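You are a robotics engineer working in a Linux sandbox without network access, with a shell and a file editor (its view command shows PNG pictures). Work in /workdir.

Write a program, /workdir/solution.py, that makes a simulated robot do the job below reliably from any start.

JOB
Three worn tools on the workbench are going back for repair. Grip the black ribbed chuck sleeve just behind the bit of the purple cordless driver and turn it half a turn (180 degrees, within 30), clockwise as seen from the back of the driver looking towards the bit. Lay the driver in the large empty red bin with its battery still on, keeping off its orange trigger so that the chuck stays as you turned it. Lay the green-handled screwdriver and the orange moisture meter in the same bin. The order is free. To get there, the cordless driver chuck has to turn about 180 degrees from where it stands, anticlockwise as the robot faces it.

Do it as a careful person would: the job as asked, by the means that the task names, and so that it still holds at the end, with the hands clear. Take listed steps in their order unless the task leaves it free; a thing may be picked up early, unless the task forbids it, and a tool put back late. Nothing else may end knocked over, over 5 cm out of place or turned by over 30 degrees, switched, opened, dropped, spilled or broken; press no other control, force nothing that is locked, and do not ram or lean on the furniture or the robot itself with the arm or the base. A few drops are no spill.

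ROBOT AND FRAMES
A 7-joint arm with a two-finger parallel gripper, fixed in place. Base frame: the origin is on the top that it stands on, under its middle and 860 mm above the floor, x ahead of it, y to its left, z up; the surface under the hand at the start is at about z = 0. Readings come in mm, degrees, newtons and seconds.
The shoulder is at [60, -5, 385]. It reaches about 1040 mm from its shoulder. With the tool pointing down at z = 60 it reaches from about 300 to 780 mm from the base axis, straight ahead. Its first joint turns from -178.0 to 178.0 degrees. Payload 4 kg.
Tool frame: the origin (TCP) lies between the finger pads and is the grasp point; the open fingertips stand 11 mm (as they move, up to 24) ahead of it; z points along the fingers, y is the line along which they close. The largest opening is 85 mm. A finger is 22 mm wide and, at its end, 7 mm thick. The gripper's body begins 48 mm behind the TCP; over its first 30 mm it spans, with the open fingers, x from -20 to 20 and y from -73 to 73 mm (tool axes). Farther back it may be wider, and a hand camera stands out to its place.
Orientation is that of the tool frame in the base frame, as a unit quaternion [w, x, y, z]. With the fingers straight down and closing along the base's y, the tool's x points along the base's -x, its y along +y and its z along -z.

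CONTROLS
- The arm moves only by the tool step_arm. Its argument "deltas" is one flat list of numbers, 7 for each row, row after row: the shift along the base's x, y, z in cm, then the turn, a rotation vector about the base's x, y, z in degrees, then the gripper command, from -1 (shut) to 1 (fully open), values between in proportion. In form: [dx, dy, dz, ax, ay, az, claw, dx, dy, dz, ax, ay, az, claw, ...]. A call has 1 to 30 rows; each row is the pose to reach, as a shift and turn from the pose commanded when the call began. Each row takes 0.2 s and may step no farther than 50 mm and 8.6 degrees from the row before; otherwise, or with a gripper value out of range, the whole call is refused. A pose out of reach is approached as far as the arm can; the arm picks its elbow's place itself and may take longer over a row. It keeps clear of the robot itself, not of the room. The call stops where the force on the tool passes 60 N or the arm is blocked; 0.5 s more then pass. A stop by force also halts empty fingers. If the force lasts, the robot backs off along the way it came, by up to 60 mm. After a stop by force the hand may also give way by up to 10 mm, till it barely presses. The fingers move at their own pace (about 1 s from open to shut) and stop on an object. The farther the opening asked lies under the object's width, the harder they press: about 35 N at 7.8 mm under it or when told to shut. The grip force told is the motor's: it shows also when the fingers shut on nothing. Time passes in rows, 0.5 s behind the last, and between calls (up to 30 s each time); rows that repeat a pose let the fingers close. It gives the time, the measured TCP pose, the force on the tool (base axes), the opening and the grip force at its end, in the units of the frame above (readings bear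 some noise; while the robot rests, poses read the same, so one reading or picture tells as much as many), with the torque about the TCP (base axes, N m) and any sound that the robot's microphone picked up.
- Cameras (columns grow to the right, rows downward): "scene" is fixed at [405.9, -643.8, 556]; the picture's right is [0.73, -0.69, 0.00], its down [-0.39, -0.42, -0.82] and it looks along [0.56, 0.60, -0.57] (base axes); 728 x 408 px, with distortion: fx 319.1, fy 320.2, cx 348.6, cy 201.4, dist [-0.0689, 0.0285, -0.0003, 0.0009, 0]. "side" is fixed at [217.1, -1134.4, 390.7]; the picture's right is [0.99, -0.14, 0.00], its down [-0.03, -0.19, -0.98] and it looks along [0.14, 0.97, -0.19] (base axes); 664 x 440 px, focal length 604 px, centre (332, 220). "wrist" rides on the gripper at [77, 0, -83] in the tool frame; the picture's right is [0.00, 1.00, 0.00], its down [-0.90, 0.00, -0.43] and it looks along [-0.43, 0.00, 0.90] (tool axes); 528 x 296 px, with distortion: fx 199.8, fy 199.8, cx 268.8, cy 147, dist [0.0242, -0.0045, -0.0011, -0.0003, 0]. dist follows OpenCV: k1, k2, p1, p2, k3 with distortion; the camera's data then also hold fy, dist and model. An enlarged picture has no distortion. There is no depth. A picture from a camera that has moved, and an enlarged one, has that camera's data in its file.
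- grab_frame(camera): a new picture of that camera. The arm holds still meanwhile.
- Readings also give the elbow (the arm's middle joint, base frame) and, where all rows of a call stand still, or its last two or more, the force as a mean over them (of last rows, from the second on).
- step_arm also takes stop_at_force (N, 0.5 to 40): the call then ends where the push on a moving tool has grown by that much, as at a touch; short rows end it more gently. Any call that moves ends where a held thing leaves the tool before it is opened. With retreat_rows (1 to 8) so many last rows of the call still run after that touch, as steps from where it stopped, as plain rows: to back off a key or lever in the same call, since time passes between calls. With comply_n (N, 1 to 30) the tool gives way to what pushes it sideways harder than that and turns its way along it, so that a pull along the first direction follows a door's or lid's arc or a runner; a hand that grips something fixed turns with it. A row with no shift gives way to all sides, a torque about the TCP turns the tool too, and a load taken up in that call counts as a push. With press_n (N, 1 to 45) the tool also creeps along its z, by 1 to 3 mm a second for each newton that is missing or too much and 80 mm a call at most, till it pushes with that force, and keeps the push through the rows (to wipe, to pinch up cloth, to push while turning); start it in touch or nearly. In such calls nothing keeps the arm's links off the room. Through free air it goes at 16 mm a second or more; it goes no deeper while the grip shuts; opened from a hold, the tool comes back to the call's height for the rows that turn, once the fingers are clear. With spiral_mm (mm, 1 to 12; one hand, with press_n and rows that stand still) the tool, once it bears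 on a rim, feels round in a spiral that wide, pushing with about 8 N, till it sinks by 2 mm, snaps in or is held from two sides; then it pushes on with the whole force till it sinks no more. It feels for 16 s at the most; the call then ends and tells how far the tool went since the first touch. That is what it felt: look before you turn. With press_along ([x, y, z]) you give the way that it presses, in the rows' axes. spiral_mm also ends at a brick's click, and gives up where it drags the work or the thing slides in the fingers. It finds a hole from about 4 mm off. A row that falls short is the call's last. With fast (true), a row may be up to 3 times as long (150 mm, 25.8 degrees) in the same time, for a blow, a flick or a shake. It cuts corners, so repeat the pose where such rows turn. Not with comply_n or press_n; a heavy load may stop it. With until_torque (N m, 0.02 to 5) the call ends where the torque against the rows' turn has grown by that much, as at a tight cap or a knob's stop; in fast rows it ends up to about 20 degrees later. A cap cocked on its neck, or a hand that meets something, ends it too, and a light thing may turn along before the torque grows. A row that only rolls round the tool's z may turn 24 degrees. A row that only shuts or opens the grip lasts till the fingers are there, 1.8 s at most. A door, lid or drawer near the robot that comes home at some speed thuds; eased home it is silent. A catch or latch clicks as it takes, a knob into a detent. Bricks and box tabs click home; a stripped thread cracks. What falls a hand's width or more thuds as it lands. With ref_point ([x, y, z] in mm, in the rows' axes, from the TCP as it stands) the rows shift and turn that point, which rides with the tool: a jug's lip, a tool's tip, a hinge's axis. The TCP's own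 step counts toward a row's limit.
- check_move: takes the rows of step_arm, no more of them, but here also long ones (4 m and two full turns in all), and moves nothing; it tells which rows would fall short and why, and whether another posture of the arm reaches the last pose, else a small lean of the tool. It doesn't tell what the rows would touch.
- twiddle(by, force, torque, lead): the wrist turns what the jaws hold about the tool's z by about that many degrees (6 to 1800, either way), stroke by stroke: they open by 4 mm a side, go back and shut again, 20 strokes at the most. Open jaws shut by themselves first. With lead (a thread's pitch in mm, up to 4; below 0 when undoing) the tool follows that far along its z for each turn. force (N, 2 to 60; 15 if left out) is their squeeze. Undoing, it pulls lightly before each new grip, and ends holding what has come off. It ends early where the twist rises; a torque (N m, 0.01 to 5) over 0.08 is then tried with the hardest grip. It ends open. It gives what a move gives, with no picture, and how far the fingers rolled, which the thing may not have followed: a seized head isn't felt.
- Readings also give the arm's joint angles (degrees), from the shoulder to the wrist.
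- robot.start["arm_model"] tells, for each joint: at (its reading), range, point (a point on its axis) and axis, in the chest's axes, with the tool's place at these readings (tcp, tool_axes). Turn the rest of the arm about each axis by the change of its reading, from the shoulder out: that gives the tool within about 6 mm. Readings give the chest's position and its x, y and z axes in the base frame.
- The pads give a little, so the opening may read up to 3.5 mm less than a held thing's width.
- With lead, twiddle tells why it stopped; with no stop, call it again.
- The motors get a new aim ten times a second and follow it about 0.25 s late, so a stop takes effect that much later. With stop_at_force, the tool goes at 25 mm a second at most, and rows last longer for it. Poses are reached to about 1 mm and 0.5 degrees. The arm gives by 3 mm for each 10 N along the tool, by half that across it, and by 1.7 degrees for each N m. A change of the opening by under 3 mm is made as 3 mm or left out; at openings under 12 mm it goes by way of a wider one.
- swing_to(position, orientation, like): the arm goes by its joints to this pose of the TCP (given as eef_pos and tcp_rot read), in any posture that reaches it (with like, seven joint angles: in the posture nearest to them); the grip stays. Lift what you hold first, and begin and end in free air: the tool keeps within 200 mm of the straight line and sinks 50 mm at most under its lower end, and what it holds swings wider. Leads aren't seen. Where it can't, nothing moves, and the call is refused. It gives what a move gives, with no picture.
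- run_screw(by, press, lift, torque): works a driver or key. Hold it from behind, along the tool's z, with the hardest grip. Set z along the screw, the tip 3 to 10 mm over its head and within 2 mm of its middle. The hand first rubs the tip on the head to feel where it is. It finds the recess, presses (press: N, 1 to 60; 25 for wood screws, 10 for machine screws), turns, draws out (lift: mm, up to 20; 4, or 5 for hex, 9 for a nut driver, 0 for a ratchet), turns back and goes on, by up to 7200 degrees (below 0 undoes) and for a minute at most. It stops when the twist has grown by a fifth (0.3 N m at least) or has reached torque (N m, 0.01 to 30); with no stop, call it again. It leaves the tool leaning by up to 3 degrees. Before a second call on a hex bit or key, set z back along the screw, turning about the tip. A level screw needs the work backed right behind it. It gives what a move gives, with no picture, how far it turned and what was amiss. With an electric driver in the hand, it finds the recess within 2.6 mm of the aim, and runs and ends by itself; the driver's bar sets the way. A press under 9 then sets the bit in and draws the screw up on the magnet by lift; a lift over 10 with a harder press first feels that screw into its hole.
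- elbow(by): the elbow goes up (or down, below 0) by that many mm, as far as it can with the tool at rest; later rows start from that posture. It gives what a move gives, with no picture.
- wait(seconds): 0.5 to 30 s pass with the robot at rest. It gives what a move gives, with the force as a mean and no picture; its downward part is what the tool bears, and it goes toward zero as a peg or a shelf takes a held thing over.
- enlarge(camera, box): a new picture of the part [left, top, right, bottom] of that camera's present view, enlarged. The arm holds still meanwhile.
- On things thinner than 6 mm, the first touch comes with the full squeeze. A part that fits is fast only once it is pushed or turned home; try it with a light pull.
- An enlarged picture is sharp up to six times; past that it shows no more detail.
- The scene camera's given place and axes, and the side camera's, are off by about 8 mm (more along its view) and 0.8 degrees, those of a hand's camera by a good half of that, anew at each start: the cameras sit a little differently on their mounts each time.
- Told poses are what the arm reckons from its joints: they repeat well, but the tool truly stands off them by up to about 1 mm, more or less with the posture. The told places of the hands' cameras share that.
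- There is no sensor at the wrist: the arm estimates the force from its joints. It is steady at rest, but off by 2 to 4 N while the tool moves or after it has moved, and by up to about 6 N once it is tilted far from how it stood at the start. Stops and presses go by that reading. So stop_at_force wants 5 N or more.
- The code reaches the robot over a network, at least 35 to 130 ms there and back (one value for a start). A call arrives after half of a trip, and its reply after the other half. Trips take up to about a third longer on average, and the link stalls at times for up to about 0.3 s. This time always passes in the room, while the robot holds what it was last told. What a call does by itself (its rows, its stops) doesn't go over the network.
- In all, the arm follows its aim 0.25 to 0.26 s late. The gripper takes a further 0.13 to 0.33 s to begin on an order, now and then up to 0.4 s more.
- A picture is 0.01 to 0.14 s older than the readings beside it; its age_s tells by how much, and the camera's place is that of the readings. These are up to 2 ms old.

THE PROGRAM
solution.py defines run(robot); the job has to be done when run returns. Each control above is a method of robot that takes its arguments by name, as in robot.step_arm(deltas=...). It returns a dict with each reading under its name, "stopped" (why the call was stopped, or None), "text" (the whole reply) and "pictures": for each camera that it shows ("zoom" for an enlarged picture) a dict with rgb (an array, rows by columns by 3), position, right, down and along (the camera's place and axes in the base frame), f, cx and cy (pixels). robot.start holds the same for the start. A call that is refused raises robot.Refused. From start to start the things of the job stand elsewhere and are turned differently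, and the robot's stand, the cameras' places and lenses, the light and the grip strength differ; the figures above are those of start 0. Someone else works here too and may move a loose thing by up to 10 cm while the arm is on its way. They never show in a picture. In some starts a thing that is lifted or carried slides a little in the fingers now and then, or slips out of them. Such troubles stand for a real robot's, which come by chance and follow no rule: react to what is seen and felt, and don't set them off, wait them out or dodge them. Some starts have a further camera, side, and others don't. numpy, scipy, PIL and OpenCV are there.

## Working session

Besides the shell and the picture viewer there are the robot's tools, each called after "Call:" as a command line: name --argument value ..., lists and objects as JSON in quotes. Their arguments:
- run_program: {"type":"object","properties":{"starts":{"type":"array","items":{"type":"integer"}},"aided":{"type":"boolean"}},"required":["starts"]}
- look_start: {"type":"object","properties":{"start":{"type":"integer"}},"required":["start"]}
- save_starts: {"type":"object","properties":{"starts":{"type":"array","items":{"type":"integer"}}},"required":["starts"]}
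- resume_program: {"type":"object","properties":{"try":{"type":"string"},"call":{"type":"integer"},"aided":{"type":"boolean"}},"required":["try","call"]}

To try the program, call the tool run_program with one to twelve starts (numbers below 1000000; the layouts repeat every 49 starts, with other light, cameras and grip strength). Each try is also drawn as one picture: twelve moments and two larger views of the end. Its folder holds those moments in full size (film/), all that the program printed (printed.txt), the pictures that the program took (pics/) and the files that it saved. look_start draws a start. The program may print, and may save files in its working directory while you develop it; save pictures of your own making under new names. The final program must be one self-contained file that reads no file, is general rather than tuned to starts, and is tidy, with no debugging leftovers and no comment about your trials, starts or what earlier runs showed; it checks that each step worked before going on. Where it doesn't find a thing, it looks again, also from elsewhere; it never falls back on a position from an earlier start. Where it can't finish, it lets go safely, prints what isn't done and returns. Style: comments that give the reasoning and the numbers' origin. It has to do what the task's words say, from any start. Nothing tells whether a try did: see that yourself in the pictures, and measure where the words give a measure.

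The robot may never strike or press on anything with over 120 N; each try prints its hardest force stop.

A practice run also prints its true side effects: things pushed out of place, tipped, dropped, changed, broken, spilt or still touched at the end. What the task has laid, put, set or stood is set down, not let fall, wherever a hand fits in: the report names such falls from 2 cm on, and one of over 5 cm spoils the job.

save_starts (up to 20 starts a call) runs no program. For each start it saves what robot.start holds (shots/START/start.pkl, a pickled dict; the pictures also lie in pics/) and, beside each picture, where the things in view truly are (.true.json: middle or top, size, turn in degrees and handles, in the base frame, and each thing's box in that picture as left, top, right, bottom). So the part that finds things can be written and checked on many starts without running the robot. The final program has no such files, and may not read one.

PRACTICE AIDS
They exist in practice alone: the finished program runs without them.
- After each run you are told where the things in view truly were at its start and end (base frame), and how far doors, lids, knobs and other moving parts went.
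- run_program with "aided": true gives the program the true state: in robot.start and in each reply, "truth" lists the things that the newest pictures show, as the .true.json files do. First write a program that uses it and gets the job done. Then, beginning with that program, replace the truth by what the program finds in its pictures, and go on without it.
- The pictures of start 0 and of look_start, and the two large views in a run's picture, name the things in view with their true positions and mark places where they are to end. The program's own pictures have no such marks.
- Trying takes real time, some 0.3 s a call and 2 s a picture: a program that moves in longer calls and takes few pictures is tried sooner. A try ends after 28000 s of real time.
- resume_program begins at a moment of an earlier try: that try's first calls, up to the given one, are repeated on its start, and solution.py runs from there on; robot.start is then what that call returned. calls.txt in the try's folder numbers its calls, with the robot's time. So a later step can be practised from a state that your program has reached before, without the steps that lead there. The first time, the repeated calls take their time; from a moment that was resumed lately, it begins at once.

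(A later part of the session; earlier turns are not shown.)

```bash
cd /workdir && cat src/e_map.py src/f_arm.py src/g_room.py
```

```text
# ------------------------------------------------------------------------------------------
# Learning the light, the camera's mount and the rest of the bench from overlapping pictures
# ------------------------------------------------------------------------------------------

def learn_wood(camera, views):
    """The bench is the commonest warm but pale colour in the pictures."""
    colours = np.vstack([view.log_colour()[view.usable()][::7] for view in views])
    _, red, blue = colours.T
    warm = colours[(red - blue > 0.15) & (red < 0.35) & (blue < 0)]
    if len(warm) < 200:
        return
    wood = np.median(warm, 0)
    for _ in range(5):
        wood = np.median(warm[np.hypot(*(warm - wood)[:, 1:].T) < 0.1], 0)
    camera.wood = wood
    for view in views:
        view.forget()


def calibrate(camera, views):
    """Find the mount's error as the one under which the wood's grain, laid on z = 0, falls on
    itself in all pictures.  Coarse grain first, for a wide catch, then the fine grain."""
    spread = np.array([3, 3, 3, 0.3, 0.3, 0.3])          # the mount's stated error, per axis
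    ground = grid_around(views, 450, 5)
    light, wood = [], []
    for view in views:
        colour = view.log_colour(1.0) - camera.wood
        plain = (np.hypot(colour[..., 1], colour[..., 2]) < 0.13) & (abs(colour[..., 0]) < 0.6)
        wood.append(cv2.erode((plain & view.usable()).astype(np.float32), np.ones((7, 7))))
        light.append(colour[..., 0].astype(np.float32))
    mount = np.zeros(6)
    for blur in (2.5, 1.0):
        camera.set_mount(mount)
        grain = [masked_blur(a, w, blur) - masked_blur(a, w, 3 * blur) for a, w in zip(light, wood)]
        shown = np.array([view.sample(cv2.erode(w, np.ones((5, 5))), ground) > 0.99
                          for view, w in zip(views, wood)])
        shared = shown.sum(0) >= 2
        points, shown = ground[shared], shown[:, shared]
        if len(points) < 1000:
            return

        def mismatch(values):
            camera.set_mount(values)
            seen = np.array([ndimage.map_coordinates(g, view.project(points).T[::-1], order=1)
                             for view, g in zip(views, grain)])
            return (seen - (seen * shown).sum(0) / shown.sum(0))[shown]

        scale = 1.5 * np.median(abs(mismatch(mount)))

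        def residuals(values):
            return np.r_[mismatch(values) / scale, values / spread]

        def slopes(values):
            return np.array([(residuals(values + step) - residuals(values - step)) / (2 * step.sum())
                             for step in np.diag(spread / 6)]).T

        mount = least_squares(residuals, mount, slopes, loss="cauchy", f_scale=2,
                              x_scale=spread, max_nfev=12).x
    camera.set_mount(np.clip(mount, -4 * spread, 4 * spread))
    for view in views:
        view.forget()


def masked_blur(image, mask, sigma):
    return cv2.GaussianBlur(image * mask, (0, 0), sigma) / (cv2.GaussianBlur(mask, (0, 0), sigma) + 1e-6)


def grid_around(views, margin, cell):
    """Points of the plane z = 0 around the cameras' places, as rows (y) by columns (x) by 3."""
    places = np.array([view.place[:2] for view in views])
    low, high = places.min(0) - margin, places.max(0) + margin
    x, y = np.meshgrid(np.arange(low[0], high[0], cell), np.arange(low[1], high[1], cell))
    return np.dstack([x, y, np.zeros_like(x)])


# Heights tried for each pixel: the floor and shelves under the bench, its top, and things on it.
HEIGHTS = np.r_[-860, -650, -400, -200, 0:64:8, 64:140:10, 150:330:25].astype(np.float32)
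TOP = 4


def pixel_heights(views, features, index):
    """The height of what every second pixel of one picture shows: the one at which the
    neighbouring pictures look the same there."""
    view, own = views[index], features[index][::2, ::2]
    pixels = 2 * np.dstack(np.meshgrid(np.arange(own.shape[1]), np.arange(own.shape[0])))
    apart = np.array([np.linalg.norm(other.place - view.place) for other in views])
    neighbours = [k for k in np.argsort(apart) if apart[k] > 60][:6]
    cost = []
    for height in HEIGHTS:
        points, errors = view.on_plane(pixels, height).astype(np.float32), []
        for k in neighbours:
            other = views[k].sample(features[k], points)
            both = ((other[..., 3] > 0.99) & (own[..., 3] > 0.99)).astype(np.float32)
            weight = cv2.blur(both, (5, 5)) + 1e-6
            change = (other - own)[..., :3] * both[..., None]
            change[..., 0] -= 0.85 * cv2.blur(change[..., 0], (5, 5)) / weight * both    # gloss differs
            error = cv2.blur(np.minimum(abs(change).sum(2), 0.2), (5, 5)) / weight
            errors.append(np.where((weight > 0.5) & (both > 0), error, np.nan))
        best = np.sort(errors, 0)[:3]                    # the others may have the spot hidden
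        count = np.isfinite(best).sum(0)
        cost.append(np.where(count > 0, np.nansum(best, 0) / np.maximum(count, 1), np.nan))
    cost = np.array(cost, np.float32)
    light, red, blue = own[..., 0], own[..., 1] / 1.5, own[..., 2] / 1.5
    cool, rosy = 0.88 * blue - 0.48 * red, 0.88 * red + 0.48 * blue
    wood = (abs(rosy) < 0.06) & (abs(cool) < 0.1)
    concrete = (abs(rosy) < 0.06) & (cool > 0.1) & (cool < 0.3) & (light > -0.5)
    compared = np.isfinite(cost)
    usual = cost[TOP][wood & compared[TOP]]
    cost = np.minimum(np.nan_to_num(cost / (np.median(usual) if usual.size else 0.02), nan=5), 5)
    cost = np.where(compared, cost, np.median(cost, 0))
    # Where the grain says little, colour does: wood is likely the top, concrete the floor.
    cost[:TOP] += np.where(concrete, -0.3, np.where(wood, 0.3, 2))
    cost[TOP] += np.where(wood, -0.15, 1)
    cost[TOP:] += 0.001 * HEIGHTS[TOP:, None, None]
    return np.where(compared[TOP], HEIGHTS[smoothest(cost)], np.nan).astype(np.float32)


def smoothest(cost, step=0.25, jump=1.2):
    """Semi-global matching: the cheapest label per pixel when changing labels costs too."""
    total = np.zeros_like(cost)
    for axis, way in itertools.product((1, 2), (1, -1)):
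        lines, sums = (np.moveaxis(a, axis, 0)[::way] for a in (cost, total))
        run = np.zeros_like(lines[0])
        for line, out in zip(lines, sums):
            run -= run.min(0)
            best = np.minimum(run, jump)
            best[1:] = np.minimum(best[1:], run[:-1] + step)
            best[:-1] = np.minimum(best[:-1], run[1:] + step)
            run = line + best
            out += run
    return total.argmin(0)


CELL = 5


class Bench:
    """A map of all that is not part of the job: its height, and the bench's front edge."""

    def __init__(self, views, poses):
        features, covered = [], []
        for view in views:
            things = np.zeros(view.in_frame.shape, np.uint8)
            for name, pose in poses.items():
                label, window, _ = draw(view, name, pose, 0)
                things[window] |= label
            things = cv2.dilate(things, np.ones((9, 9), np.uint8)) > 0
            colour = (view.log_colour(1.0) - view.camera.wood) * (1, 1.5, 1.5)
            features.append(np.dstack([colour, view.usable() & ~things]).astype(np.float32))
            covered.append((things & view.usable())[::2, ::2].astype(np.float32))
        surfaces = [pixel_heights(views, features, k) for k in range(len(views))]
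        ground = grid_around(views, 450, CELL)

        def seen(images, level, outside):
            return np.array([cv2.remap(image, (view.project(ground + level * Z) / 2).astype(np.float32), None,
                                       cv2.INTER_NEAREST, borderValue=outside) for view, image in zip(views, images)])

        # Each picture votes on each point of a column: seen through, on a surface, or behind one.
        # Behind a thing of the job the bench is taken as bare unless another picture objects.
        levels = np.r_[10:140:6, 150:330:25]
        clear, solid = [], []
        for level in levels:
            above = seen(surfaces, level, np.nan) - level
            through = (above < 0).sum(0) + 0.2 * seen(covered, level, 0).sum(0)
            on, behind = ((above >= 0) & (above < 30)).sum(0), (above >= 30).sum(0)
            clear.append((through > 0) & (through >= on + 0.4 * behind))
            solid.append((on >= 2) & (on > 2 * through))
        clear = np.array(clear)
        clear[:-1] &= clear[1:]
        tops = np.r_[0, levels[1:]]
        height = np.maximum(tops[np.where(clear.any(0), clear.argmax(0), -1)],
                            np.where(solid, tops[:, None, None], 0).max(0) * ~clear[0])
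        # Nails and the like are too thin to be seen, so tall things count as a fifth taller.
        height = cv2.medianBlur(np.where(height > 60, 1.2 * height, height).astype(np.float32), 3)
        # Low specks of under 15 cm2 are mismatches, in the shadow of a thing or at the bench's edge.
        _, labels, stats, _ = cv2.connectedComponentsWithStats((height > 0).astype(np.uint8))
        height[(stats[labels, cv2.CC_STAT_AREA] * CELL ** 2 < 1500) & (height < 45)] = 0
        self.low, self.height = ground[0, 0], height
        on_top = seen(surfaces, 0, np.nan)
        past_it = np.sign((on_top < 0).sum(0) - (on_top == 0).sum(0)) * (height == 0)
        self.outward, self.edge = front_edge(ground, past_it)

    def inland(self, points):
        """How far each point lies behind the front edge."""
        return self.edge - np.asarray(points)[..., :2] @ self.outward


def front_edge(points, votes):
    """The straight line that best parts the points where one sees past the bench (vote 1) from
    those on its top (-1), as its outward normal and its distance from the origin."""
    points, votes = points[votes != 0][::3, :2], votes[votes != 0][::3]
    best = 0, X[:2], np.inf
    for way in range(360):
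        outward = heading(way)[:2]
        along = points @ outward
        order = np.argsort(-along)
        sums = np.cumsum(votes[order])
        if sums.max() > best[0]:
            best = sums.max(), outward, along[order[sums.argmax()]]
    return best[1:]


# ------------------------------------------------------------------------------------------
# The arm
# ------------------------------------------------------------------------------------------

UPPER_ARM, FOREARM, WRIST_TO_TCP = 420.8, 314.4, 309.5      # from the arm model's joint axes
LONGEST = 720       # shoulder to wrist: the elbow is still bent by 23 degrees
NEAREST = 255       # wrist to first axis: the elbow is still short of its stop
MOST_BURDEN = 33.7  # N m: the shoulder gives way at about 35
CRUISE = 200        # the hand passes over all that stands on the bench (up to 120 high)
LOOKOUT = 360       # ... and over its back wall (305), before anything is known


def wrist_of(p, R):
    return p - WRIST_TO_TCP * R[:, 2]


def posture(p, R):
    """Joint angles for this tool pose, with the elbow straight up."""
    reach = wrist_of(p, R) - SHOULDER
    span = np.linalg.norm(reach)

    def corner(a, b, opposite):
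        return np.degrees(np.arccos(np.clip((a * a + b * b - opposite ** 2) / (2 * a * b), -1, 1)))

    elbow = 180 - corner(UPPER_ARM, FOREARM, span)
    shoulder = np.degrees(np.arccos(reach[2] / span)) - corner(UPPER_ARM, span, FOREARM)
    M = (turn(Z, bearing(reach)) @ turn(Y, shoulder + elbow)).T @ R * (-1, -1, 1)
    twist, bend, spin = -bearing(M[:, 2]), np.degrees(np.arccos(min(M[2, 2], 1))), -bearing(M[2] * (-1, 1, 1))
    if abs(twist) > 90:                                      # the wrist bends the other way
        twist, bend, spin = wrap(twist + 180), -bend, wrap(spin + 180)
    return np.array([bearing(reach), shoulder, 0, elbow, twist, bend, spin])


def burden(p, R):
    """The shoulder's torque with the driver in the hand.  The arm weighs like 19.4 N at the elbow,
    as much at the wrist and 10 N at the TCP; the driver adds 16 N."""
    way, shoulder = posture(p, R)[:2]
    elbow_out = UPPER_ARM * np.sin(np.radians(shoulder))
    return (19.4 * (elbow_out + radius(wrist_of(p, R))) + 26 * (p - SHOULDER) @ heading(way)) / 1000


def too_far(p, R):
    return np.linalg.norm(wrist_of(p, R) - SHOULDER) > LONGEST


def within_reach(p, R):
    """Whether the arm gets there with some 20 degrees to spare in its last joint."""
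    if too_far(p, R) or radius(wrist_of(p, R)) < NEAREST:
        return False
    joints = posture(p, R)
    return max(abs(joints[6]), abs(wrap(attitude(R)[0] - joints[0]))) < 152


def drawn_in(p, R, most_burden=np.inf):
    """The pose, moved straight towards or away from the arm as far as reach and load demand."""
    wrist = wrist_of(p, R)
    outward = heading(bearing(wrist - SHOULDER))
    p = p + max(NEAREST - radius(wrist), 0) * outward
    while (too_far(p, R) or burden(p, R) > most_burden) and radius(wrist_of(p, R)) > NEAREST:
        p = p - 2 * outward
    return p, R


def attitude(R):
    """The azimuth, lean and roll for which hand() gives this orientation."""
    return (bearing((-R[1, 1], R[0, 1])), np.degrees(np.arctan2(R[2, 0], -R[2, 2])),
            -np.degrees(np.arcsin(R[2, 1])))


def route(start, end):
    """Tool poses about 25 mm apart that go evenly in the wrist's bearing and radius and in the
    hand's attitude to that bearing, so that the last joint never winds up."""
    def polar(p, R):
        way = bearing(wrist_of(p, R) - SHOULDER)
        azimuth, lean, roll = attitude(R)
        return np.array([way, radius(wrist_of(p, R)), p[2], wrap(azimuth - way), lean, roll])

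    a, b = polar(*start), polar(*end)
    count = int(max(abs(b - a) * (10, 1, 1, 3, 5, 5)) / 25) + 2      # mm of motion for each unit
    poses = []
    for way, out, height, azimuth, lean, roll in np.linspace(a, b, count):
        R = hand(way + azimuth, lean, roll)
        x, y, _ = SHOULDER + out * heading(way) + WRIST_TO_TCP * R[:, 2]
        poses.append((np.array([x, y, height]), R))
    return poses


def at_height(p, height):
    return np.array([p[0], p[1], height])


def camera_over(spot, height, side=0):
    """The tool pose that holds the camera over this spot, looking straight down, with the top of
    its picture turned by `side` degrees from straight outward."""
    R = hand(bearing(spot - SHOULDER[:len(spot)]) + side, 25.5)      # its tilt on the hand
    return drawn_in(at_height(spot, height) - R @ (77, 0, -83), R)


class Arm:
    """The robot's controls.  Rows are worked out from the measured pose, which takes up any sag."""

    def __init__(self, robot):
        self.robot, self.camera = robot, Camera()
        self.opening = 85.0
        self.read(robot.start)

    def read(self, reply):
        self.p, self.R = np.array(reply["eef_pos"], float), from_quaternion(reply["tcp_rot"])
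        self.gap = reply["finger_gap"]

    def claw(self):
        return float(np.clip(self.opening / 42.5 - 1, -1, 1))

    def attempt(self, poses, step=40.0, guard=None):
        """Go straight through these tool poses, `step` mm a row, or till the push has grown by
        `guard` N.  Returns why the arm stopped short, or None."""
        rows, (p0, R0) = [], (self.p, self.R)
        for p, R in poses:
            swing = rotvec(R @ R0.T)
            # Turns are slowed in step with shifts, since a degree moves the wrist by 5 mm.
            count = int(max(np.linalg.norm(p - p0) / step, np.linalg.norm(swing) / min(step / 3, 8.4))) + 1
            rows += [(p0 + (p - p0) * k / count, from_rotvec(swing * k / count) @ R0)
                     for k in range(1, count + 1)]
            p0, R0 = p, R
        rows.append(rows[-1])
        options, (p0, R0) = {"stop_at_force": guard} if guard else {}, (self.p, self.R)
        for first in range(0, len(rows), 30):
            batch = rows[first:first + 30]
            deltas = [np.r_[(p - p0) / 10, rotvec(R @ R0.T), self.claw()] for p, R in batch]
            reply = self.robot.step_arm(deltas=np.ravel(deltas).tolist(), **options)
            self.read(reply)
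            if reply["stopped"] or "out of reach" in reply["text"]:
                return reply["stopped"] or "the pose was out of reach"
            p0, R0 = batch[-1]
        return None

    def move(self, poses, step=40.0, guard=None):
        why = self.attempt(poses, step, guard)
        if why:
            raise Trouble(f"the arm stopped at {self.p.round()}: {why}")

    def rise(self, height):
        """Straight up while the hand may be among things, and only then inward if reach demands."""
        if self.p[2] < height - 5:
            low = [drawn_in(at_height(self.p, 130), self.R)] if self.p[2] < 130 < height else []
            self.move(low + [drawn_in(at_height(self.p, height), self.R)], 30)

    def swing(self, p, R):
        """Go by the joints into the elbow-up posture.  Such a move may sink by 50 mm."""
        self.rise(LOOKOUT)
        p, R = drawn_in(at_height(p, max(p[2], LOOKOUT)), R)
        try:
            self.read(self.robot.swing_to(position=p.tolist(), like=posture(p, R).tolist(),
                                          orientation=np.roll(Rotation.from_matrix(R).as_quat(), 1).tolist()))
        except self.robot.Refused:
            self.move([drawn_in(*pose) for pose in route((self.p, self.R), (p, R))])

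    def travel(self, p, R):
        """Take the empty hand over everything to this pose."""
        self.rise(CRUISE)
        over = drawn_in(at_height(p, max(p[2], CRUISE)), R)
        if self.attempt([drawn_in(*pose) for pose in route((self.p, self.R), over)[1:]], 45):
            self.swing(*over)
            self.move([over])
        if p[2] < CRUISE:
            self.move([drawn_in(p, R)], 25)

    def grip(self, opening):
        """Move the fingers alone; returns the gap at which they end."""
        self.opening = opening
        self.read(self.robot.step_arm(deltas=[0, 0, 0, 0, 0, 0, self.claw()] * 4))
        return self.gap

    def view(self, picture):
        return View(self.camera, picture, self.p, self.R, self.gap)

    def look(self):
        return self.view(self.robot.grab_frame(camera="wrist")["pictures"]["wrist"])


# ------------------------------------------------------------------------------------------
# Clearance
# ------------------------------------------------------------------------------------------

FAR = 60.0      # no clearance counts for more than this
STEEP = 3       # heights are known better than places, so a gap above or below counts thrice

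SOLIDS = {name: [part for _, part in model] for name, model in MODELS.items()}
SOLIDS["bin's outline"] = SOLIDS["bin"]
SOLIDS["bin"] = [wall * (side, side, 1) for side in (1, -1) for wall in (
    box((BIN_HALF[0] - BIN_WALL, BIN_HALF[0]), (-BIN_HALF[1], BIN_HALF[1]), (0, BIN_RIM)),
    box((-BIN_HALF[0], BIN_HALF[0]), (BIN_HALF[1] - BIN_WALL, BIN_HALF[1]), (0, BIN_RIM)))]

# Behind the palm, in the tool frame: the round wrist, the camera, a block opposite, a second camera.
HAND_BODY = [rod((-78, 0, 0, 42), (-310, 0, 0, 46))[:, ::-1], box((36, 98), (-16, 16), (-125, -78)),
             box((-58, -36), (-20, 20), (-120, -80)), box((30, 82), (-46, 46), (-168, -143))]


def skin(parts, spacing):
    """Points about this far apart on the edges and diagonals of convex parts."""
    points = list(parts)
    for part in parts:
        for corners in ConvexHull(part).simplices:
            for a, b in itertools.combinations(part[corners], 2):
                points.append(np.linspace(a, b, int(np.linalg.norm(b - a) / spacing) + 2))
    points = np.vstack(points)
    return points[np.unique(points // (0.7 * spacing), axis=0, return_index=True)[1]]


@functools.cache
def skin_of(name):
    return skin(SOLIDS[name], {"meter": 7, "screwdriver": 8}.get(name, 14))


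@functools.cache
def hand_skin(gap):
    return np.vstack([skin(finger_parts(gap), 8), skin(HAND_BODY, 16)])


def hand_at(p, R, gap):
    return hand_skin(round(gap)) @ R.T + p


class Field:
    """The distance from a solid (negative inside), which is given as levels by rows by columns
    of cells, the first of them at `low`."""

    def __init__(self, solid, low, cell):
        def depth(mask):
            return np.minimum(cv2.distanceTransform(mask.astype(np.uint8), cv2.DIST_L2, 5), FAR) * cell

        self.low, self.cell = low, cell
        self.values = np.array([np.minimum(depth(~layer) - depth(layer) - cell / 2, FAR) for layer in solid])
        for values in (self.values, self.values[::-1]):
            for beyond, layer in zip(values, values[1:]):
                np.minimum(layer, np.maximum(beyond, -cell) + STEEP * cell, out=layer)

    def __call__(self, points):
        cells = ((points - self.low) / self.cell + 0.5).astype(int)
        return self.values.take(np.ravel_multi_index(np.moveaxis(cells, -1, 0)[::-1], self.values.shape, "clip"))


@functools.cache
def field_of(name, cell=2):
    corners = np.vstack(SOLIDS[name])
    low, high = at_height(corners.min(0) - FAR - 4, 0), corners.max(0) + (FAR + 4, FAR + 4, FAR / STEEP + 6)
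    solid = np.zeros(((high - low) // cell).astype(int)[::-1], bool)
    for part in SOLIDS[name]:
        first, last = (((bound - low) // cell).astype(int) for bound in (part.min(0), part.max(0) + 2 * cell))
        cells = np.mgrid[tuple(map(slice, first, last))].reshape(3, -1).T
        faces = ConvexHull(part).equations
        inside = np.all((low + cells * cell) @ faces[:, :3].T + faces[:, 3] < 0.5, 1)
        solid[tuple(cells[inside].T[::-1])] = True
    return Field(solid, low, cell)


@functools.lru_cache(1)
def furniture(bench):
    return Field(np.arange(0, 400, CELL)[:, None, None] < bench.height, bench.low, CELL)


class Room:
    """The bench with the things of the job at given poses: as they are, or as they will be."""

    def __init__(self, bench, poses, reserved=()):
        self.bench, self.poses, self.reserved = bench, poses, list(reserved)

    def having(self, poses):
        return Room(self.bench, {**self.poses, **poses}, self.reserved)

    def reserving(self, solids):
        """With more (name, pose) pairs to keep clear of."""
        return Room(self.bench, self.poses, self.reserved + list(solids))

    def floor(self, pose):
        """The height of what a thing at this pose lies on."""
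        inside = np.all(abs(compose(inverse(self.poses["bin"]), pose)[:2]) < BIN_HALF)
        return BIN_FLOOR * inside

    def base(self, name, pose=None):
        return 0 if name.startswith("bin") else self.floor(self.poses[name] if pose is None else pose)

    def in_bin(self, name):
        """Whether all of the thing lies within the bin's outline."""
        points = placed(skin_of(name), compose(inverse(self.poses["bin"]), self.poses[name]))
        return bool(np.all(abs(points[:, :2]) < BIN_HALF + 3))

    def distance(self, points, name, pose):
        local = placed(points, inverse(pose)) - self.base(name, pose) * Z
        return field_of(name)(local).min(-1)

    def clearance(self, points, *skip):
        """The least distance of each set of points from the furniture and the things not skipped."""
        least = furniture(self.bench)(points).min(-1)
        for name, pose in [item for item in self.poses.items() if item[0] not in skip] + self.reserved:
            least = np.minimum(least, self.distance(points, name, pose))
        return least

    def room_for(self, name, poses, *skip, lift=0):
        """The clearance that the thing would have at each of these poses."""
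        points = skin_of(name) + (self.base(name, poses[0]) + lift) * Z
        return np.concatenate([self.clearance(np.array([placed(points, pose) for pose in poses[k:k + 200]]), name, *skip)
                               for k in range(0, len(poses), 200)])
```

```bash
cd /workdir && cat src/h_plan.py; cat dev/wrap.py; cat dev/xlib.py dev/x1.py dev/mk.sh dev/xmk.sh
```

```text
# ------------------------------------------------------------------------------------------
# Plans.  A plan's score is its least clearance in mm, less a little for whatever is awkward.
# ------------------------------------------------------------------------------------------

ENOUGH = 25.0       # more clearance than this brings nothing
GOOD = 8.0          # a score that leaves twice the error of a close look
LIGHT = ("screwdriver", "meter")
HANDY = 695         # the farthest that an upright hand gets at the driver's handle, with 25 to spare


class Grasp(collections.namedtuple("Grasp", "name spot back azimuth lean width opening hover")):
    """How the hand holds a thing, in the thing's frame.  The TCP stays `back` mm behind `spot`;
    `hover` mm higher the open fingers just clear the thing."""

    def tool(self, pose, base=0, roll=0):
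        """The tool pose for the thing lying at this pose, with the fingertips 3 mm up at least."""
        R = hand(pose[2] + self.azimuth, self.lean, roll)
        p = placed(self.spot, pose) - self.back * R[:, 2]
        lowest = p[2] + R[2, 2] * tip_ahead(self.width) - abs(R[2, :2]) @ (11, self.width / 2 + 7)
        return p + (base + max(0, 3 - lowest)) * Z, R

    def reach(self, pose, base=0):
        """The same, but rolled towards the arm by up to 12 degrees where it is too far otherwise."""
        p, R = self.tool(pose, base)
        inward = -np.sign(R[:, 1] @ (p - SHOULDER))
        for roll in range(1, 13):
            if not too_far(p, R):
                break
            p, R = self.tool(pose, base, inward * roll)
        return p, R

    def thing(self, p, R):
        """The pose of the thing held so, for the tool at this pose."""
        x, y, _ = p + self.back * R[:, 2]
        return compose((x, y, attitude(R)[0] - self.azimuth), (-self.spot[0], -self.spot[1], 0))

    def as_seen(self, pose, p, R):
        """The grasp as it really is, if the thing is at this pose and the tool at that one."""
        x, y, _ = placed(p + self.back * R[:, 2], inverse(pose))
        return self._replace(spot=(x, y, self.spot[2]), azimuth=wrap(attitude(R)[0] - pose[2]))


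def grasps(name, spot, back, line, leans, *sizes):
    """Grasps across a part that runs along `line`, with the camera on either side.  The leans
    count positive where the wrist goes back along that line."""
    return [Grasp(name, spot, back, line + flip, -lean if flip else lean, *sizes)
            for lean in leans for flip in (0, 180)]


# The first spot of each thing is near its balance point, the others are for when that one is
# hemmed in.  The leans stop where the palm would meet the meter's upright switch or the driver's
# foot.  On the driver's handle the pads stay 25 mm and more from the trigger.
GRASPS = {
    "screwdriver": [grasp for opening in (54, 44) for x in (15, -8, 34) for grasp in
                    grasps("screwdriver", (x, 0, 15), 10, 0, (0, 13, -13, 26, -26, 38, -38), 32, opening, 42)],
    "meter": [grasp for opening in (76, 66) for x, back in ((8, 25), (24, 35), (38, 38), (-10, 5)) for grasp in
              grasps("meter", (x, 0, 15), 10, 0, sorted({0, min(back, 13), -13, back, -26, -38}, key=abs),
                     56, opening, 36)],
    "driver": grasps("driver", (0, -2, 34), 3, 84, (0, 12, -12, 19, -24), 44, 72, 60),
}
CHUCK = (110, *CHUCK_AXIS)       # the middle of the ribbed sleeve
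CHUCK_GRASPS = grasps("driver", CHUCK, 8, 0, (0, -10, 10, -20, 20, -30), 39, 57, 50)

# Three ways of lying flat in the bin, side by side, with room for the fingers: found by
# maximising the least gap, in the bin's frame.  Each also serves turned by half a turn.
PACKINGS = [
    {"driver": (-70, 3, 1), "meter": (59, 11, 44), "screwdriver": (47, -109, 55)},
    {"driver": (-73, 4, 0), "meter": (63, 26, 19), "screwdriver": (93, -47, 225)},
    {"driver": (-73, 4, -1), "meter": (74, -17, 270), "screwdriver": (19, -109, 90)},
    {"driver": (-73, 5, 0), "meter": (76, -93, 41), "screwdriver": (45, -23, 54)},
]
PACKINGS += [{name: compose((0, 0, 180), slot) for name, slot in packing.items()} for packing in PACKINGS]

# Take with `grasp`, slide through the poses of `way`, and (if there is one) carry to `target`.
Move = collections.namedtuple("Move", "score grasp way target")
NO_MOVE = Move(-FAR, None, None, None)


def best_of(moves):
    return max(moves, key=lambda move: move.score, default=NO_MOVE)


def ease(room, grasp, pose, most_roll=0, opening=None):
    """The score of the hand being at the thing, were that at this pose.  Little play for the
    fingers spoils it too: with 5 mm a side it can just be good."""
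    p, R = grasp.reach(pose, room.base(grasp.name, pose))
    roll = abs(attitude(R)[2])
    if roll > most_roll + 0.5 or not within_reach(p, R):
        return -FAR
    play = (grasp.opening - grasp.width) / 2 - roll / 4       # between an open finger and the thing
    clear = min(room.clearance(hand_at(p, R, opening or grasp.opening), grasp.name), 6 * (play - 3.5))
    off_balance = abs(grasp.spot[0] - GRASPS[grasp.name][0].spot[0]) if grasp.name in LIGHT else 0
    return min(clear, ENOUGH) - 0.1 * abs(grasp.lean) - 0.8 * roll - 0.25 * off_balance


def shifts(pose, step, count, swivel=0, turns=0):
    """A grid of poses around this one: `count` steps each way and `turns` swivels each way."""
    grid = np.mgrid[-count:count + 1, -count:count + 1, -turns:turns + 1]
    return pose + np.moveaxis(grid, 0, -1) * (step, step, swivel)


def slide_room(room, name, poses, *skip):
    """The clearance at poses to which the thing is slid.  Where it lies may be tight through no
    fault of the way, so the way only has to widen from there, by 1 mm in 5."""
    start = room.poses[name]
    tight = max(ENOUGH - room.room_for(name, [start], *skip)[0], 0)
    grace = np.maximum([tight - 0.2 * apart(start, pose) for pose in poses], 0)
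    return np.minimum(room.room_for(name, poses, *skip) + grace, ENOUGH)


def straight_slides(room, name, ends, *skip):
    """For each end pose, the least clearance on the straight way there."""
    return np.min([slide_room(room, name, [blend(room.poses[name], end, share) for end in ends], *skip)
                   for share in np.linspace(1, 0, 7, endpoint=False)], 0)


class WaysOut:
    """The widest ways along the bench to poses at which a thing can be lifted.  The driver has
    to come nearer, often turning as it goes; a light thing only out from under the driver's bit."""

    TOLL = 0.25 * np.linalg.norm(np.mgrid[-1:2, -1:2, -1:2], axis=0)      # keeps the ways short

    def __init__(self, room, name):
        def headroom(poses):
            lifted = np.min([room.room_for(name, poses, lift=lift) for lift in (10, 20, 30)], 0)
            return np.where(lifted < room.room_for(name, poses) - 3, lifted, ENOUGH)

        pose = room.poses[name]
        if name == "driver":
            self.grid = shifts(pose, 13, 13, 8, 12)
        else:
            self.grid = shifts(pose, 12, 0 if headroom([pose])[0] > GOOD else 8)
        self.start = tuple(np.array(self.grid.shape[:3]) // 2)
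        out = radius(np.moveaxis(self.grid, -1, 0))
        allowed = room.bench.inland(self.grid) >= min(60, room.bench.inland(pose) - 1)
        if name == "driver":
            allowed &= (out > min(radius(pose), 570) - 40) & (out < max(radius(pose) + 1, HANDY))
        clear = np.full(allowed.shape, -np.inf)
        clear[allowed] = slide_room(room, name, self.grid[allowed])
        self.width = np.full(allowed.shape, -FAR)
        self.width[self.start] = ENOUGH
        for _ in range(2 * len(clear)):
            onward = ndimage.grey_dilation(self.width, structure=-self.TOLL, mode="constant", cval=-FAR)
            self.width = np.maximum(self.width, np.minimum(onward, clear))
        cells = np.argwhere(self.width > -GOOD)
        scores = self.width[tuple(cells.T)]
        if name != "driver":
            scores = np.minimum(scores, headroom(self.grid[tuple(cells.T)]))
        self.ends = [(scores[k], tuple(cells[k])) for k in np.argsort(-scores)]

    def way_to(self, cell):
        width, way = np.pad(self.width, 1, constant_values=-np.inf), [self.grid[cell]]
        while cell != self.start:
            around = width[tuple(slice(k, k + 3) for k in cell)] - self.TOLL
            around[around + self.TOLL <= self.width[cell]] = -np.inf
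            cell = tuple(np.add(cell, np.unravel_index(around.argmax(), around.shape)) - 1)
            way.append(self.grid[cell])
        return way[::-1]


def plan_carry(room, name, targets, most_burden=MOST_BURDEN, ways=None):
    """The best way of taking the thing from where it lies to one of these poses."""
    def bearable(grasp, pose):
        # The first test only saves time: a degree of lean gains less than 2.5 mm.
        return name != "driver" or (radius(pose) < 595 + 2.5 * abs(grasp.lean)
                                    and burden(*grasp.tool(pose)) <= most_burden)

    best, ways = NO_MOVE, ways or WaysOut(room, name)
    for grasp, target in itertools.product(GRASPS[name], targets):
        if not bearable(grasp, target):
            continue
        # In the bin the fingers open by just 7 mm a side, and their place is known better.
        score = ease(room, grasp, target, opening=grasp.width + 14) + 4
        if score > best.score:
            score = min(score, ease(room, grasp, room.poses[name], 12))
        ends = itertools.takewhile(lambda end: min(score, end[0]) > best.score, ways.ends)
        for sliding, cell in itertools.islice((end for end in ends if bearable(grasp, ways.grid[end[1]])), 5):
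            way = ways.way_to(cell)
            holding = min(ease(room, grasp, pose, 12, grasp.width) for pose in way[::-3])
            best = best_of([best, Move(min(score, sliding, holding), grasp, way, target)])
    return best


def slots_for(name, bin_pose, packing):
    """Where the thing may lie in the bin; the meter fits either way round."""
    slot = compose(bin_pose, packing[name])
    return [slot, compose(slot, (4, 0, 180))] if name == "meter" else [slot]


def roomiest(room, name, pose, step, count, swivel=0, turns=0, skip=()):
    """The pose near this one at which the thing is farthest from everything else."""
    poses = shifts(pose, step, count, swivel, turns).reshape(-1, 3)
    clear = np.minimum(room.room_for(name, poses, *skip), ENOUGH)
    return poses[np.argmax(clear - [0.15 * apart(pose, other) for other in poses])]


def rolled(grasp, pose, degrees):
    """The tool pose on the chuck, rolled clockwise about its axis as seen from the back."""
    about, middle = turn(heading(pose[2]), degrees), placed(CHUCK, pose)
    p, R = grasp.tool(pose)
    return middle + about @ (p - middle), about @ R


def plan_strokes(room):
    """A grasp of the chuck and the range (low, high) of roll that is free for it.  Beyond 30
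    degrees the open fingers' knuckles would come near the bench and the trigger."""
    pose, best = room.poses["driver"], (-FAR, None, None)
    for grasp in CHUCK_GRASPS:
        free = {}
        for degrees in range(-30, 31, 10):
            p, R = rolled(grasp, pose, degrees)
            free[degrees] = room.clearance(hand_at(p, R, grasp.opening), "driver") if within_reach(p, R) else -FAR
        for low, high in itertools.product(range(-30, 1, 10), range(0, 31, 10)):
            if high - low >= 30:
                clear = min(ENOUGH, *(value for degrees, value in free.items() if low <= degrees <= high))
                score = clear - 0.2 * abs(grasp.lean) - 0.25 * (60 - high + low)
                best = max(best, (score, grasp, (low, high)), key=lambda plan: plan[0])
    return best


def plan_drag(room):
    """Pull the driver by its chuck till the handle is within reach.  It trails like a caster, so
    it keeps its bearing best if it is pulled along the line from its balance point to the chuck."""
    pose, ends, askew = room.poses["driver"], [], []
    for degrees in range(-40, 41, 10):
        way = heading(pose[2] + bearing(CHUCK) + degrees)
        for length in range(10, 330, 5):
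            if radius(pose + length * way) <= HANDY - 10:
                ends.append(pose + length * way)
                askew.append(0.2 * abs(degrees))
                break
    if not ends:
        return NO_MOVE
    scores = straight_slides(room, "driver", ends) - askew
    end = ends[np.argmax(scores)]
    return best_of(Move(min(max(scores), ease(room, grasp, pose, 8), ease(room, grasp, end)), grasp, [pose, end], None)
                   for grasp in CHUCK_GRASPS)


def plan_bin_slide(room, end):
    """A grip on one of the bin's walls for sliding it to this pose.  The bin keeps its bearing
    best if the way runs through the grip and the middle of its weight (3 N, the driver 16 N)."""
    pose = room.poses["bin"]
    inside = {name: compose(inverse(pose), room.poses[name]) for name in GRASPS if room.in_bin(name)}
    middle = inside["driver"][:2] * 16 / 22 if "driver" in inside else np.zeros(2)
    way = heading(bearing(end - pose) - pose[2])
    after = room.having({"bin": end, **{name: compose(end, place) for name, place in inside.items()}})
    moves = []
    for side in range(4):
        out, across = heading(90 * side), heading(90 * side + 90)
        wall, half = BIN_HALF[side % 2] - BIN_WALL / 2, BIN_HALF[1 - side % 2] - 30
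        for along in np.linspace(-half, half, 13):
            spot = wall * out + along * across + (BIN_RIM - 8) * Z
            offset = abs(np.cross(way, spot - (*middle, 0))[2])
            for grasp in grasps("bin", tuple(spot), 14, 90 * side + 90, (0, 15, -15), BIN_WALL, 30, 34):
                score = ease(room, grasp, pose, 12)
                if score > -FAR:
                    score = min(score, ease(after, grasp, end, 12))
                    moves.append(Move(score - offset * (0.2 if "driver" in inside else 0.1), grasp, [pose, end], None))
    return best_of(moves)


def corridor(room, end):
    """The bin's outline along its way to this pose."""
    return [("bin's outline", blend(room.poses["bin"], end, share)) for share in np.linspace(0, 1, 7)]


def in_the_way(room, end):
    """The light things that the bin would touch on its way here, or leave no room to grip."""
    names = []
    for name in LIGHT:
        points = placed(skin_of(name), room.poses[name])
        gaps = [room.distance(points, *solid) for solid in corridor(room, end)]
        there = room.having({"bin": end})
        if apart(room.poses["bin"], end) > 1 and not room.in_bin(name) and (
                min(gaps) < min(gaps[0] - 2, 15)
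                or gaps[-1] < 50 and max(ease(there, grasp, room.poses[name], 12) for grasp in GRASPS[name]) < 12):
            names.append(name)
    return names


def packed(room, packing, *names):
    """The room with these things in their slots."""
    return room.having({name: compose(room.poses["bin"], packing[name]) for name in names})


def plan_parking(room, name, bin_end, packing):
    """Put a light thing on bare bench, out of the bin's way, where it is easy to take to its slot."""
    pose, inland = room.poses[name], room.bench.inland
    later = packed(room.having({"bin": bin_end}), packing, *LIGHT[:LIGHT.index(name)])
    spots = np.array([spot for spot in shifts(pose, 30, 14, 30, 6)[:, :, 1:].reshape(-1, 3)
                      if 260 < radius(spot) < 690 and inland(spot) > 60
                      and inland(placed(skin_of(name)[::20], spot)).min() > 25])
    clear = np.minimum(room.reserving(corridor(room, bin_end)).room_for(name, spots), 45)
    best, ways = NO_MOVE, WaysOut(room, name)
    for k in np.argsort([0.02 * apart(pose, spot) for spot in spots] - clear)[:80]:
        move = plan_carry(room, name, [spots[k]], ways=ways)
        if move.score > best.score:
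            onward = plan_carry(later.having({name: spots[k]}), name, slots_for(name, bin_end, packing))
            best = best_of([best, move._replace(score=min(move.score, onward.score, clear[k] - 15))])
        if best.score > GOOD + 2:
            break
    return best


def plan_driver(room, slot, most_burden):
    """The score of all that is left to do with the driver, once the light things are in the bin."""
    score = ENOUGH
    if radius(room.poses["driver"]) > HANDY:
        drag = plan_drag(room)
        if drag.grasp is None:
            return -FAR
        score, room = drag.score, room.having({"driver": drag.way[-1]})
    return min(score, plan_strokes(room)[0], plan_carry(room, "driver", [slot], most_burden).score)


def plan_work_place(room, packings, most_burden):
    """Where the bin has to stand while it is filled, and how it is to be packed.

    The shoulder cannot hold the driver as far out as the bin mostly stands, so the bin is pulled
    in by as little as serves, and pushed back afterwards."""
    pose, inland = room.poses["bin"], room.bench.inland
    most_burden -= 0.4        # 8 mm, for the bin may not end just where it was meant to

    def serves(end, packing):
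        slots = {name: compose(end, slot) for name, slot in packing.items()}
        return (min(inland(slot) for slot in slots.values()) > 25 and radius(slots["driver"]) < 650
                and any(burden(*grasp.tool(slots["driver"])) < most_burden for grasp in GRASPS["driver"])
                and all(any(within_reach(*grasp.tool(slots[name])) for grasp in GRASPS[name][:6]) for name in LIGHT))

    def outcome(end, packing, to_beat):
        there, scores, parked = room.having({"bin": end}), [2 * GOOD], in_the_way(room, end)
        for name in LIGHT:
            if not room.in_bin(name) and name not in parked:      # at worst it is gripped anew on the way
                scores.append(max(plan_carry(there, name, slots_for(name, end, packing)).score, GOOD))
            there = packed(there, packing, name)
        if min(scores) > to_beat:
            scores.append(plan_driver(there, compose(end, packing["driver"]), most_burden))
        return min(scores)

    # With its middle 110 mm behind the edge, the bin stands firm wherever the driver lies in it.
    ends = np.array([pose] + [end for end in shifts(pose, 14, 28).reshape(-1, 3)
                              if 480 < radius(end) < 690 and 110 < inland(end) < 230])
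    merit = straight_slides(room, "bin", ends, *(name for name in GRASPS if name in LIGHT or room.in_bin(name)))
    merit += 0.05 * np.minimum(inland(ends), 150) - 0.02 * np.linalg.norm(ends - pose, axis=1)
    merit -= [2 * len(in_the_way(room, end)) for end in ends]
    merit[0] += 5             # best of all if it can stay
    # For each packing: the best place as such, and two that leave the driver more room on the bench.
    options = set()
    for number, packing in enumerate(packings):
        for bias in (0, -0.3 * inland(ends), -0.3 * inland(ends) + 0.1 * radius(ends.T)):
            serving = (k for k in np.argsort(-merit - bias) if serves(ends[k], packing))
            options.update((k, number) for k in itertools.islice(serving, 1))
    best = -np.inf, None, None
    for k, number in sorted(options, key=lambda option: -merit[option[0]]):
        if merit[k] + 2 * GOOD < best[0] + 2:
            break
        total = merit[k] + outcome(ends[k], packings[number], best[0] - merit[k])
        best = max(best, (total, ends[k], packings[number]), key=lambda plan: plan[0])
    return best


_run = run
def run(robot):
    import pickle, time, traceback
    np.set_printoptions(precision=1, suppress=True, linewidth=220)
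    log = open('log.txt', 'w'); T = {}; S = dict(t=0, job=None, n=0); data = []
    def L(*a): print('%5.0f' % S['t'], *a, file=log, flush=True)
    def tp(n):
        try:
            if n == 'driver':
                c = T['cordless driver chuck']; return compose((c['pivot'][0], c['pivot'][1], bearing(c['axis'])), (-99, -85, 0))
            if n == 'meter': t = T['moisture meter']; return np.array([*t['centre'][:2], wrap(t['yaw'] + 90)])
            if n == 'screwdriver': t = T['cross screwdriver']; return np.array([*t['handles'][0][:2], t['yaw']])
            t = T['bad parts bin']; return np.array([*t['top'][:2], t['yaw']])
        except KeyError: return None
    TN = dict(driver='cordless driver', meter='moisture meter', screwdriver='cross screwdriver')
    def err(n, pose):
        t = tp(n)
        if t is None or pose is None: return ''
        e = compose(inverse(t), pose)
        if n == 'bin' and abs(e[2]) > 90: e[2] = wrap(e[2] + 180)
        x = T.get(TN.get(n), {})
        return 'err %s' % e + (' z%.0f tilt%.0f' % (x['centre'][2], x['tilt']) if x else '')
    class Proxy:
        Refused = robot.Refused; start = robot.start
        def __getattr__(s, k):
            def call(**kw):
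                r = getattr(robot, k)(**kw); S['t'] = r.get('time', S['t']); S['last'] = r if 'eef_pos' in r else S.get('last'); S['n'] += 1
                if k in ('grab_frame', 'enlarge'):
                    for t in r.get('truth') or []: T[t['name']] = t
                    a = S['job'].arm; pic = dict(list(r['pictures'].values())[0]); 
                    data.append(dict(pic=pic, p=a.p, R=a.R, gap=a.gap, t=S['t'], true={n: tp(n) for n in MODELS}, T=dict(T), call=S['n']))
                elif r['stopped'] or 'out of reach' in r['text']:
                    L('   stop:', r['stopped'] or r['text'][-150:], 'p', r['eef_pos'], 'F', r['wrist_force'], 'q', r['joint angles'], 'gap', r['finger_gap'])
                return r
            return call
    for t in robot.start.get('truth') or []: T[t['name']] = t
    def fmt(a):
        if isinstance(a, Move): return 'score %.0f ' % a.score + (fmt(a.grasp) + ' way %d to %s target %s' % (len(a.way or []), a.way[-1] if a.way else None, a.target) if a.grasp else '')
        if isinstance(a, Grasp): return '%s spot %s az %.0f lean %.0f open %.0f' % (a.name, np.array(a.spot[:2]), a.azimuth, a.lean, a.opening)
        return a if isinstance(a, str) else ''
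    def hook(name, before=False, after=None):
        f = getattr(Job, name)
        def g(self, *a, **k):
            S['job'] = self
            if before: L(name.upper(), '#%d' % S['n'], *[fmt(x) for x in a])
            try: r = f(self, *a, **k)
            except Trouble as e:
                if before and not getattr(e, 'told', 0): L('  TROUBLE', e); e.told = 1
                raise
            if after: after(self, r, *a)
            return r
        setattr(Job, name, g)
    def st(tag):
        def f(self, r, *a):
            l = S['last']; L('  ', tag, 'p', self.arm.p, 'att', np.array(attitude(self.arm.R)), 'F', l['wrist_force'], 'gap', l['finger_gap'], 'q3,7 %.0f %.0f' % (l['joint angles'][2], l['joint angles'][6]), 'turned %.0f' % self.turned if self.turned > 3 else '')
        return f
    def located(self, r, name, views, *a):
        data[-1].setdefault('located', []).append((name, self.poses.get(name), self.height_of(name) if name != 'bin' else 0, r, a, dict(self.poses), self.held.name if self.held else None))
        L('     see', name, 'pic', len(data) - 1, r, err(name, r))
    def surveyed(self, r):
        L('mount', self.arm.camera.shift, rotvec(self.arm.camera.tilt), 'edge', self.bench.outward, self.bench.edge)
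    for n in ('carry', 'drag', 'turn_chuck', 'search', 'let_go', 'inspect'): hook(n, True)
    hook('survey', True, surveyed); hook('locate', False, located)
    for n in ('shut', 'slide', 'fly', 'lower', 'release'): hook(n, False, st(n))
    _plan = plan_work_place
    def plan(*a):
        t = time.process_time(); r = _plan(*a); L('WORK PLACE', r[0], r[1], [i for i, p in enumerate(PACKINGS) if p is r[2]], '%.0fs' % (time.process_time() - t)); return r
    globals()['plan_work_place'] = plan
    try: _run(Proxy())
    except Exception: traceback.print_exc(file=log); print('CRASH', traceback.format_exc()[-300:])
    j = S['job']; c = j.arm.camera
    L('END turned', j.turned, 'true', T.get('cordless driver chuck', {}).get('now'), 'home', j.home, j.poses, 'cpu %.0f' % time.process_time())
    pickle.dump(dict(data=data, first=dict(pic=robot.start['pictures']['wrist'], p=robot.start['eef_pos'], rot=robot.start['tcp_rot'], gap=robot.start['finger_gap']), cam=c.__dict__, bench=j.bench.__dict__ if j.bench else None), open('data.pkl', 'wb'))
    log.close()

class Spy:
    def __init__(s, robot):
        s.r = robot; s.start = robot.start; s.Refused = robot.Refused; s.T = {}; s.pop = False; s.note(robot.start)
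    def note(s, r):
        for t in r.get('truth') or []:
            if t['name'] != 'battery pack' or t['centre'][2] < 45 or s.T.get('cordless driver', {}).get('centre', [0, 0, 0])[2] > 45 and t['centre'][2] != 84: s.T[t['name']] = t
        if 'eef_pos' in r: s.last = r
        if 'heard' in r['text']:
            print('   ', [l for l in r['text'].split('\n') if 'heard' in l]); s.pop |= 'pop' in r['text']
    def __getattr__(s, k):
        def call(**kw):
            r = getattr(s.r, k)(**kw); s.note(r); return r
        return call
    def pose(s):
        c = s.T['cordless driver chuck']; return compose((c['pivot'][0], c['pivot'][1], bearing(c['axis'])), (-99, -85, 0))
    def say(s, *tag):
        r = s.last; d = s.T['cordless driver']; print(*tag, r['eef_pos'], 'F', r.get('mean force', r['wrist_force']), 'gap', r['finger_gap'], s.pose(), 'tilt', d['tilt'], 'POP' * s.pop)
np.set_printoptions(precision=1, suppress=True, linewidth=220)

def goto_driver(S, arm, cands):
    """aided: take the first grasp that is within reach"""
    start = bearing(arm.p - SHOULDER)
    for aside in (0, 40, -40, 80):
        if 'cordless driver chuck' in S.T: break
        arm.swing(*camera_over(SHOULDER + 620 * heading(start + aside), 470)); arm.look()
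    pose = S.pose()
    def ok(g):
        p, R = g.tool(pose); return within_reach(p, R) and within_reach(p + 50 * Z, R) and np.linalg.norm(wrist_of(p, R) - SHOULDER) < 705
    g = next(g for g in cands if ok(g)); p, R = g.tool(pose); arm.opening = g.opening
    arm.swing(*drawn_in(p + 300 * Z, R)); arm.travel(p + 55 * Z, R); arm.look(); pose = S.pose(); p, R = g.tool(pose)
    arm.move([(p + 55 * Z, R), (p, R)], 10, guard=10); arm.grip(0)
    print('r %.0f lean %.0f az %.0f gap %.1f force %.0f' % (radius(pose), g.lean, g.azimuth, arm.gap, S.last['grasp_force']))
    return g, pose

def run(robot):
    S = Spy(robot); arm = Arm(S)
    g, pose = goto_driver(S, arm, CHUCK_GRASPS)
    d = heading(pose[2] + 65); count = 0
    def go(step, n): S.step_arm(deltas=np.ravel([[*(d * step * i / 10), 0, 0, 0, -1] for i in range(1, n + 1)]).tolist())
    for step, passes in ((0.6, 8), (1.0, 8), (1.5, 8)):
        for k in range(passes):
            for j in range(3):
                go(step, int(round(12 / step))); count += 1
                if S.pop: print('POP at', step * 5, 'mm/s, pass', k, j, S.pose()); return
            go(-36 / 8, 8)
            if S.pop: print('POP going back', step * 5, 'mm/s, pass', k, S.pose()); return
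    print('no pop', S.pose())
#!/bin/bash
cd /workdir; if [ "$1" = final ]; then cat src/0_head.py src/[a-z]_*.py > solution.py; else cat src/[a-z]_*.py dev/wrap.py > solution.py; fi; python3 -m py_compile solution.py && rm -rf __pycache__ && wc -l solution.py
#!/bin/bash
cd /workdir; cat src/[a-z]_*.py dev/xlib.py $1 > solution.py; python3 -m py_compile solution.py && rm -rf __pycache__
```

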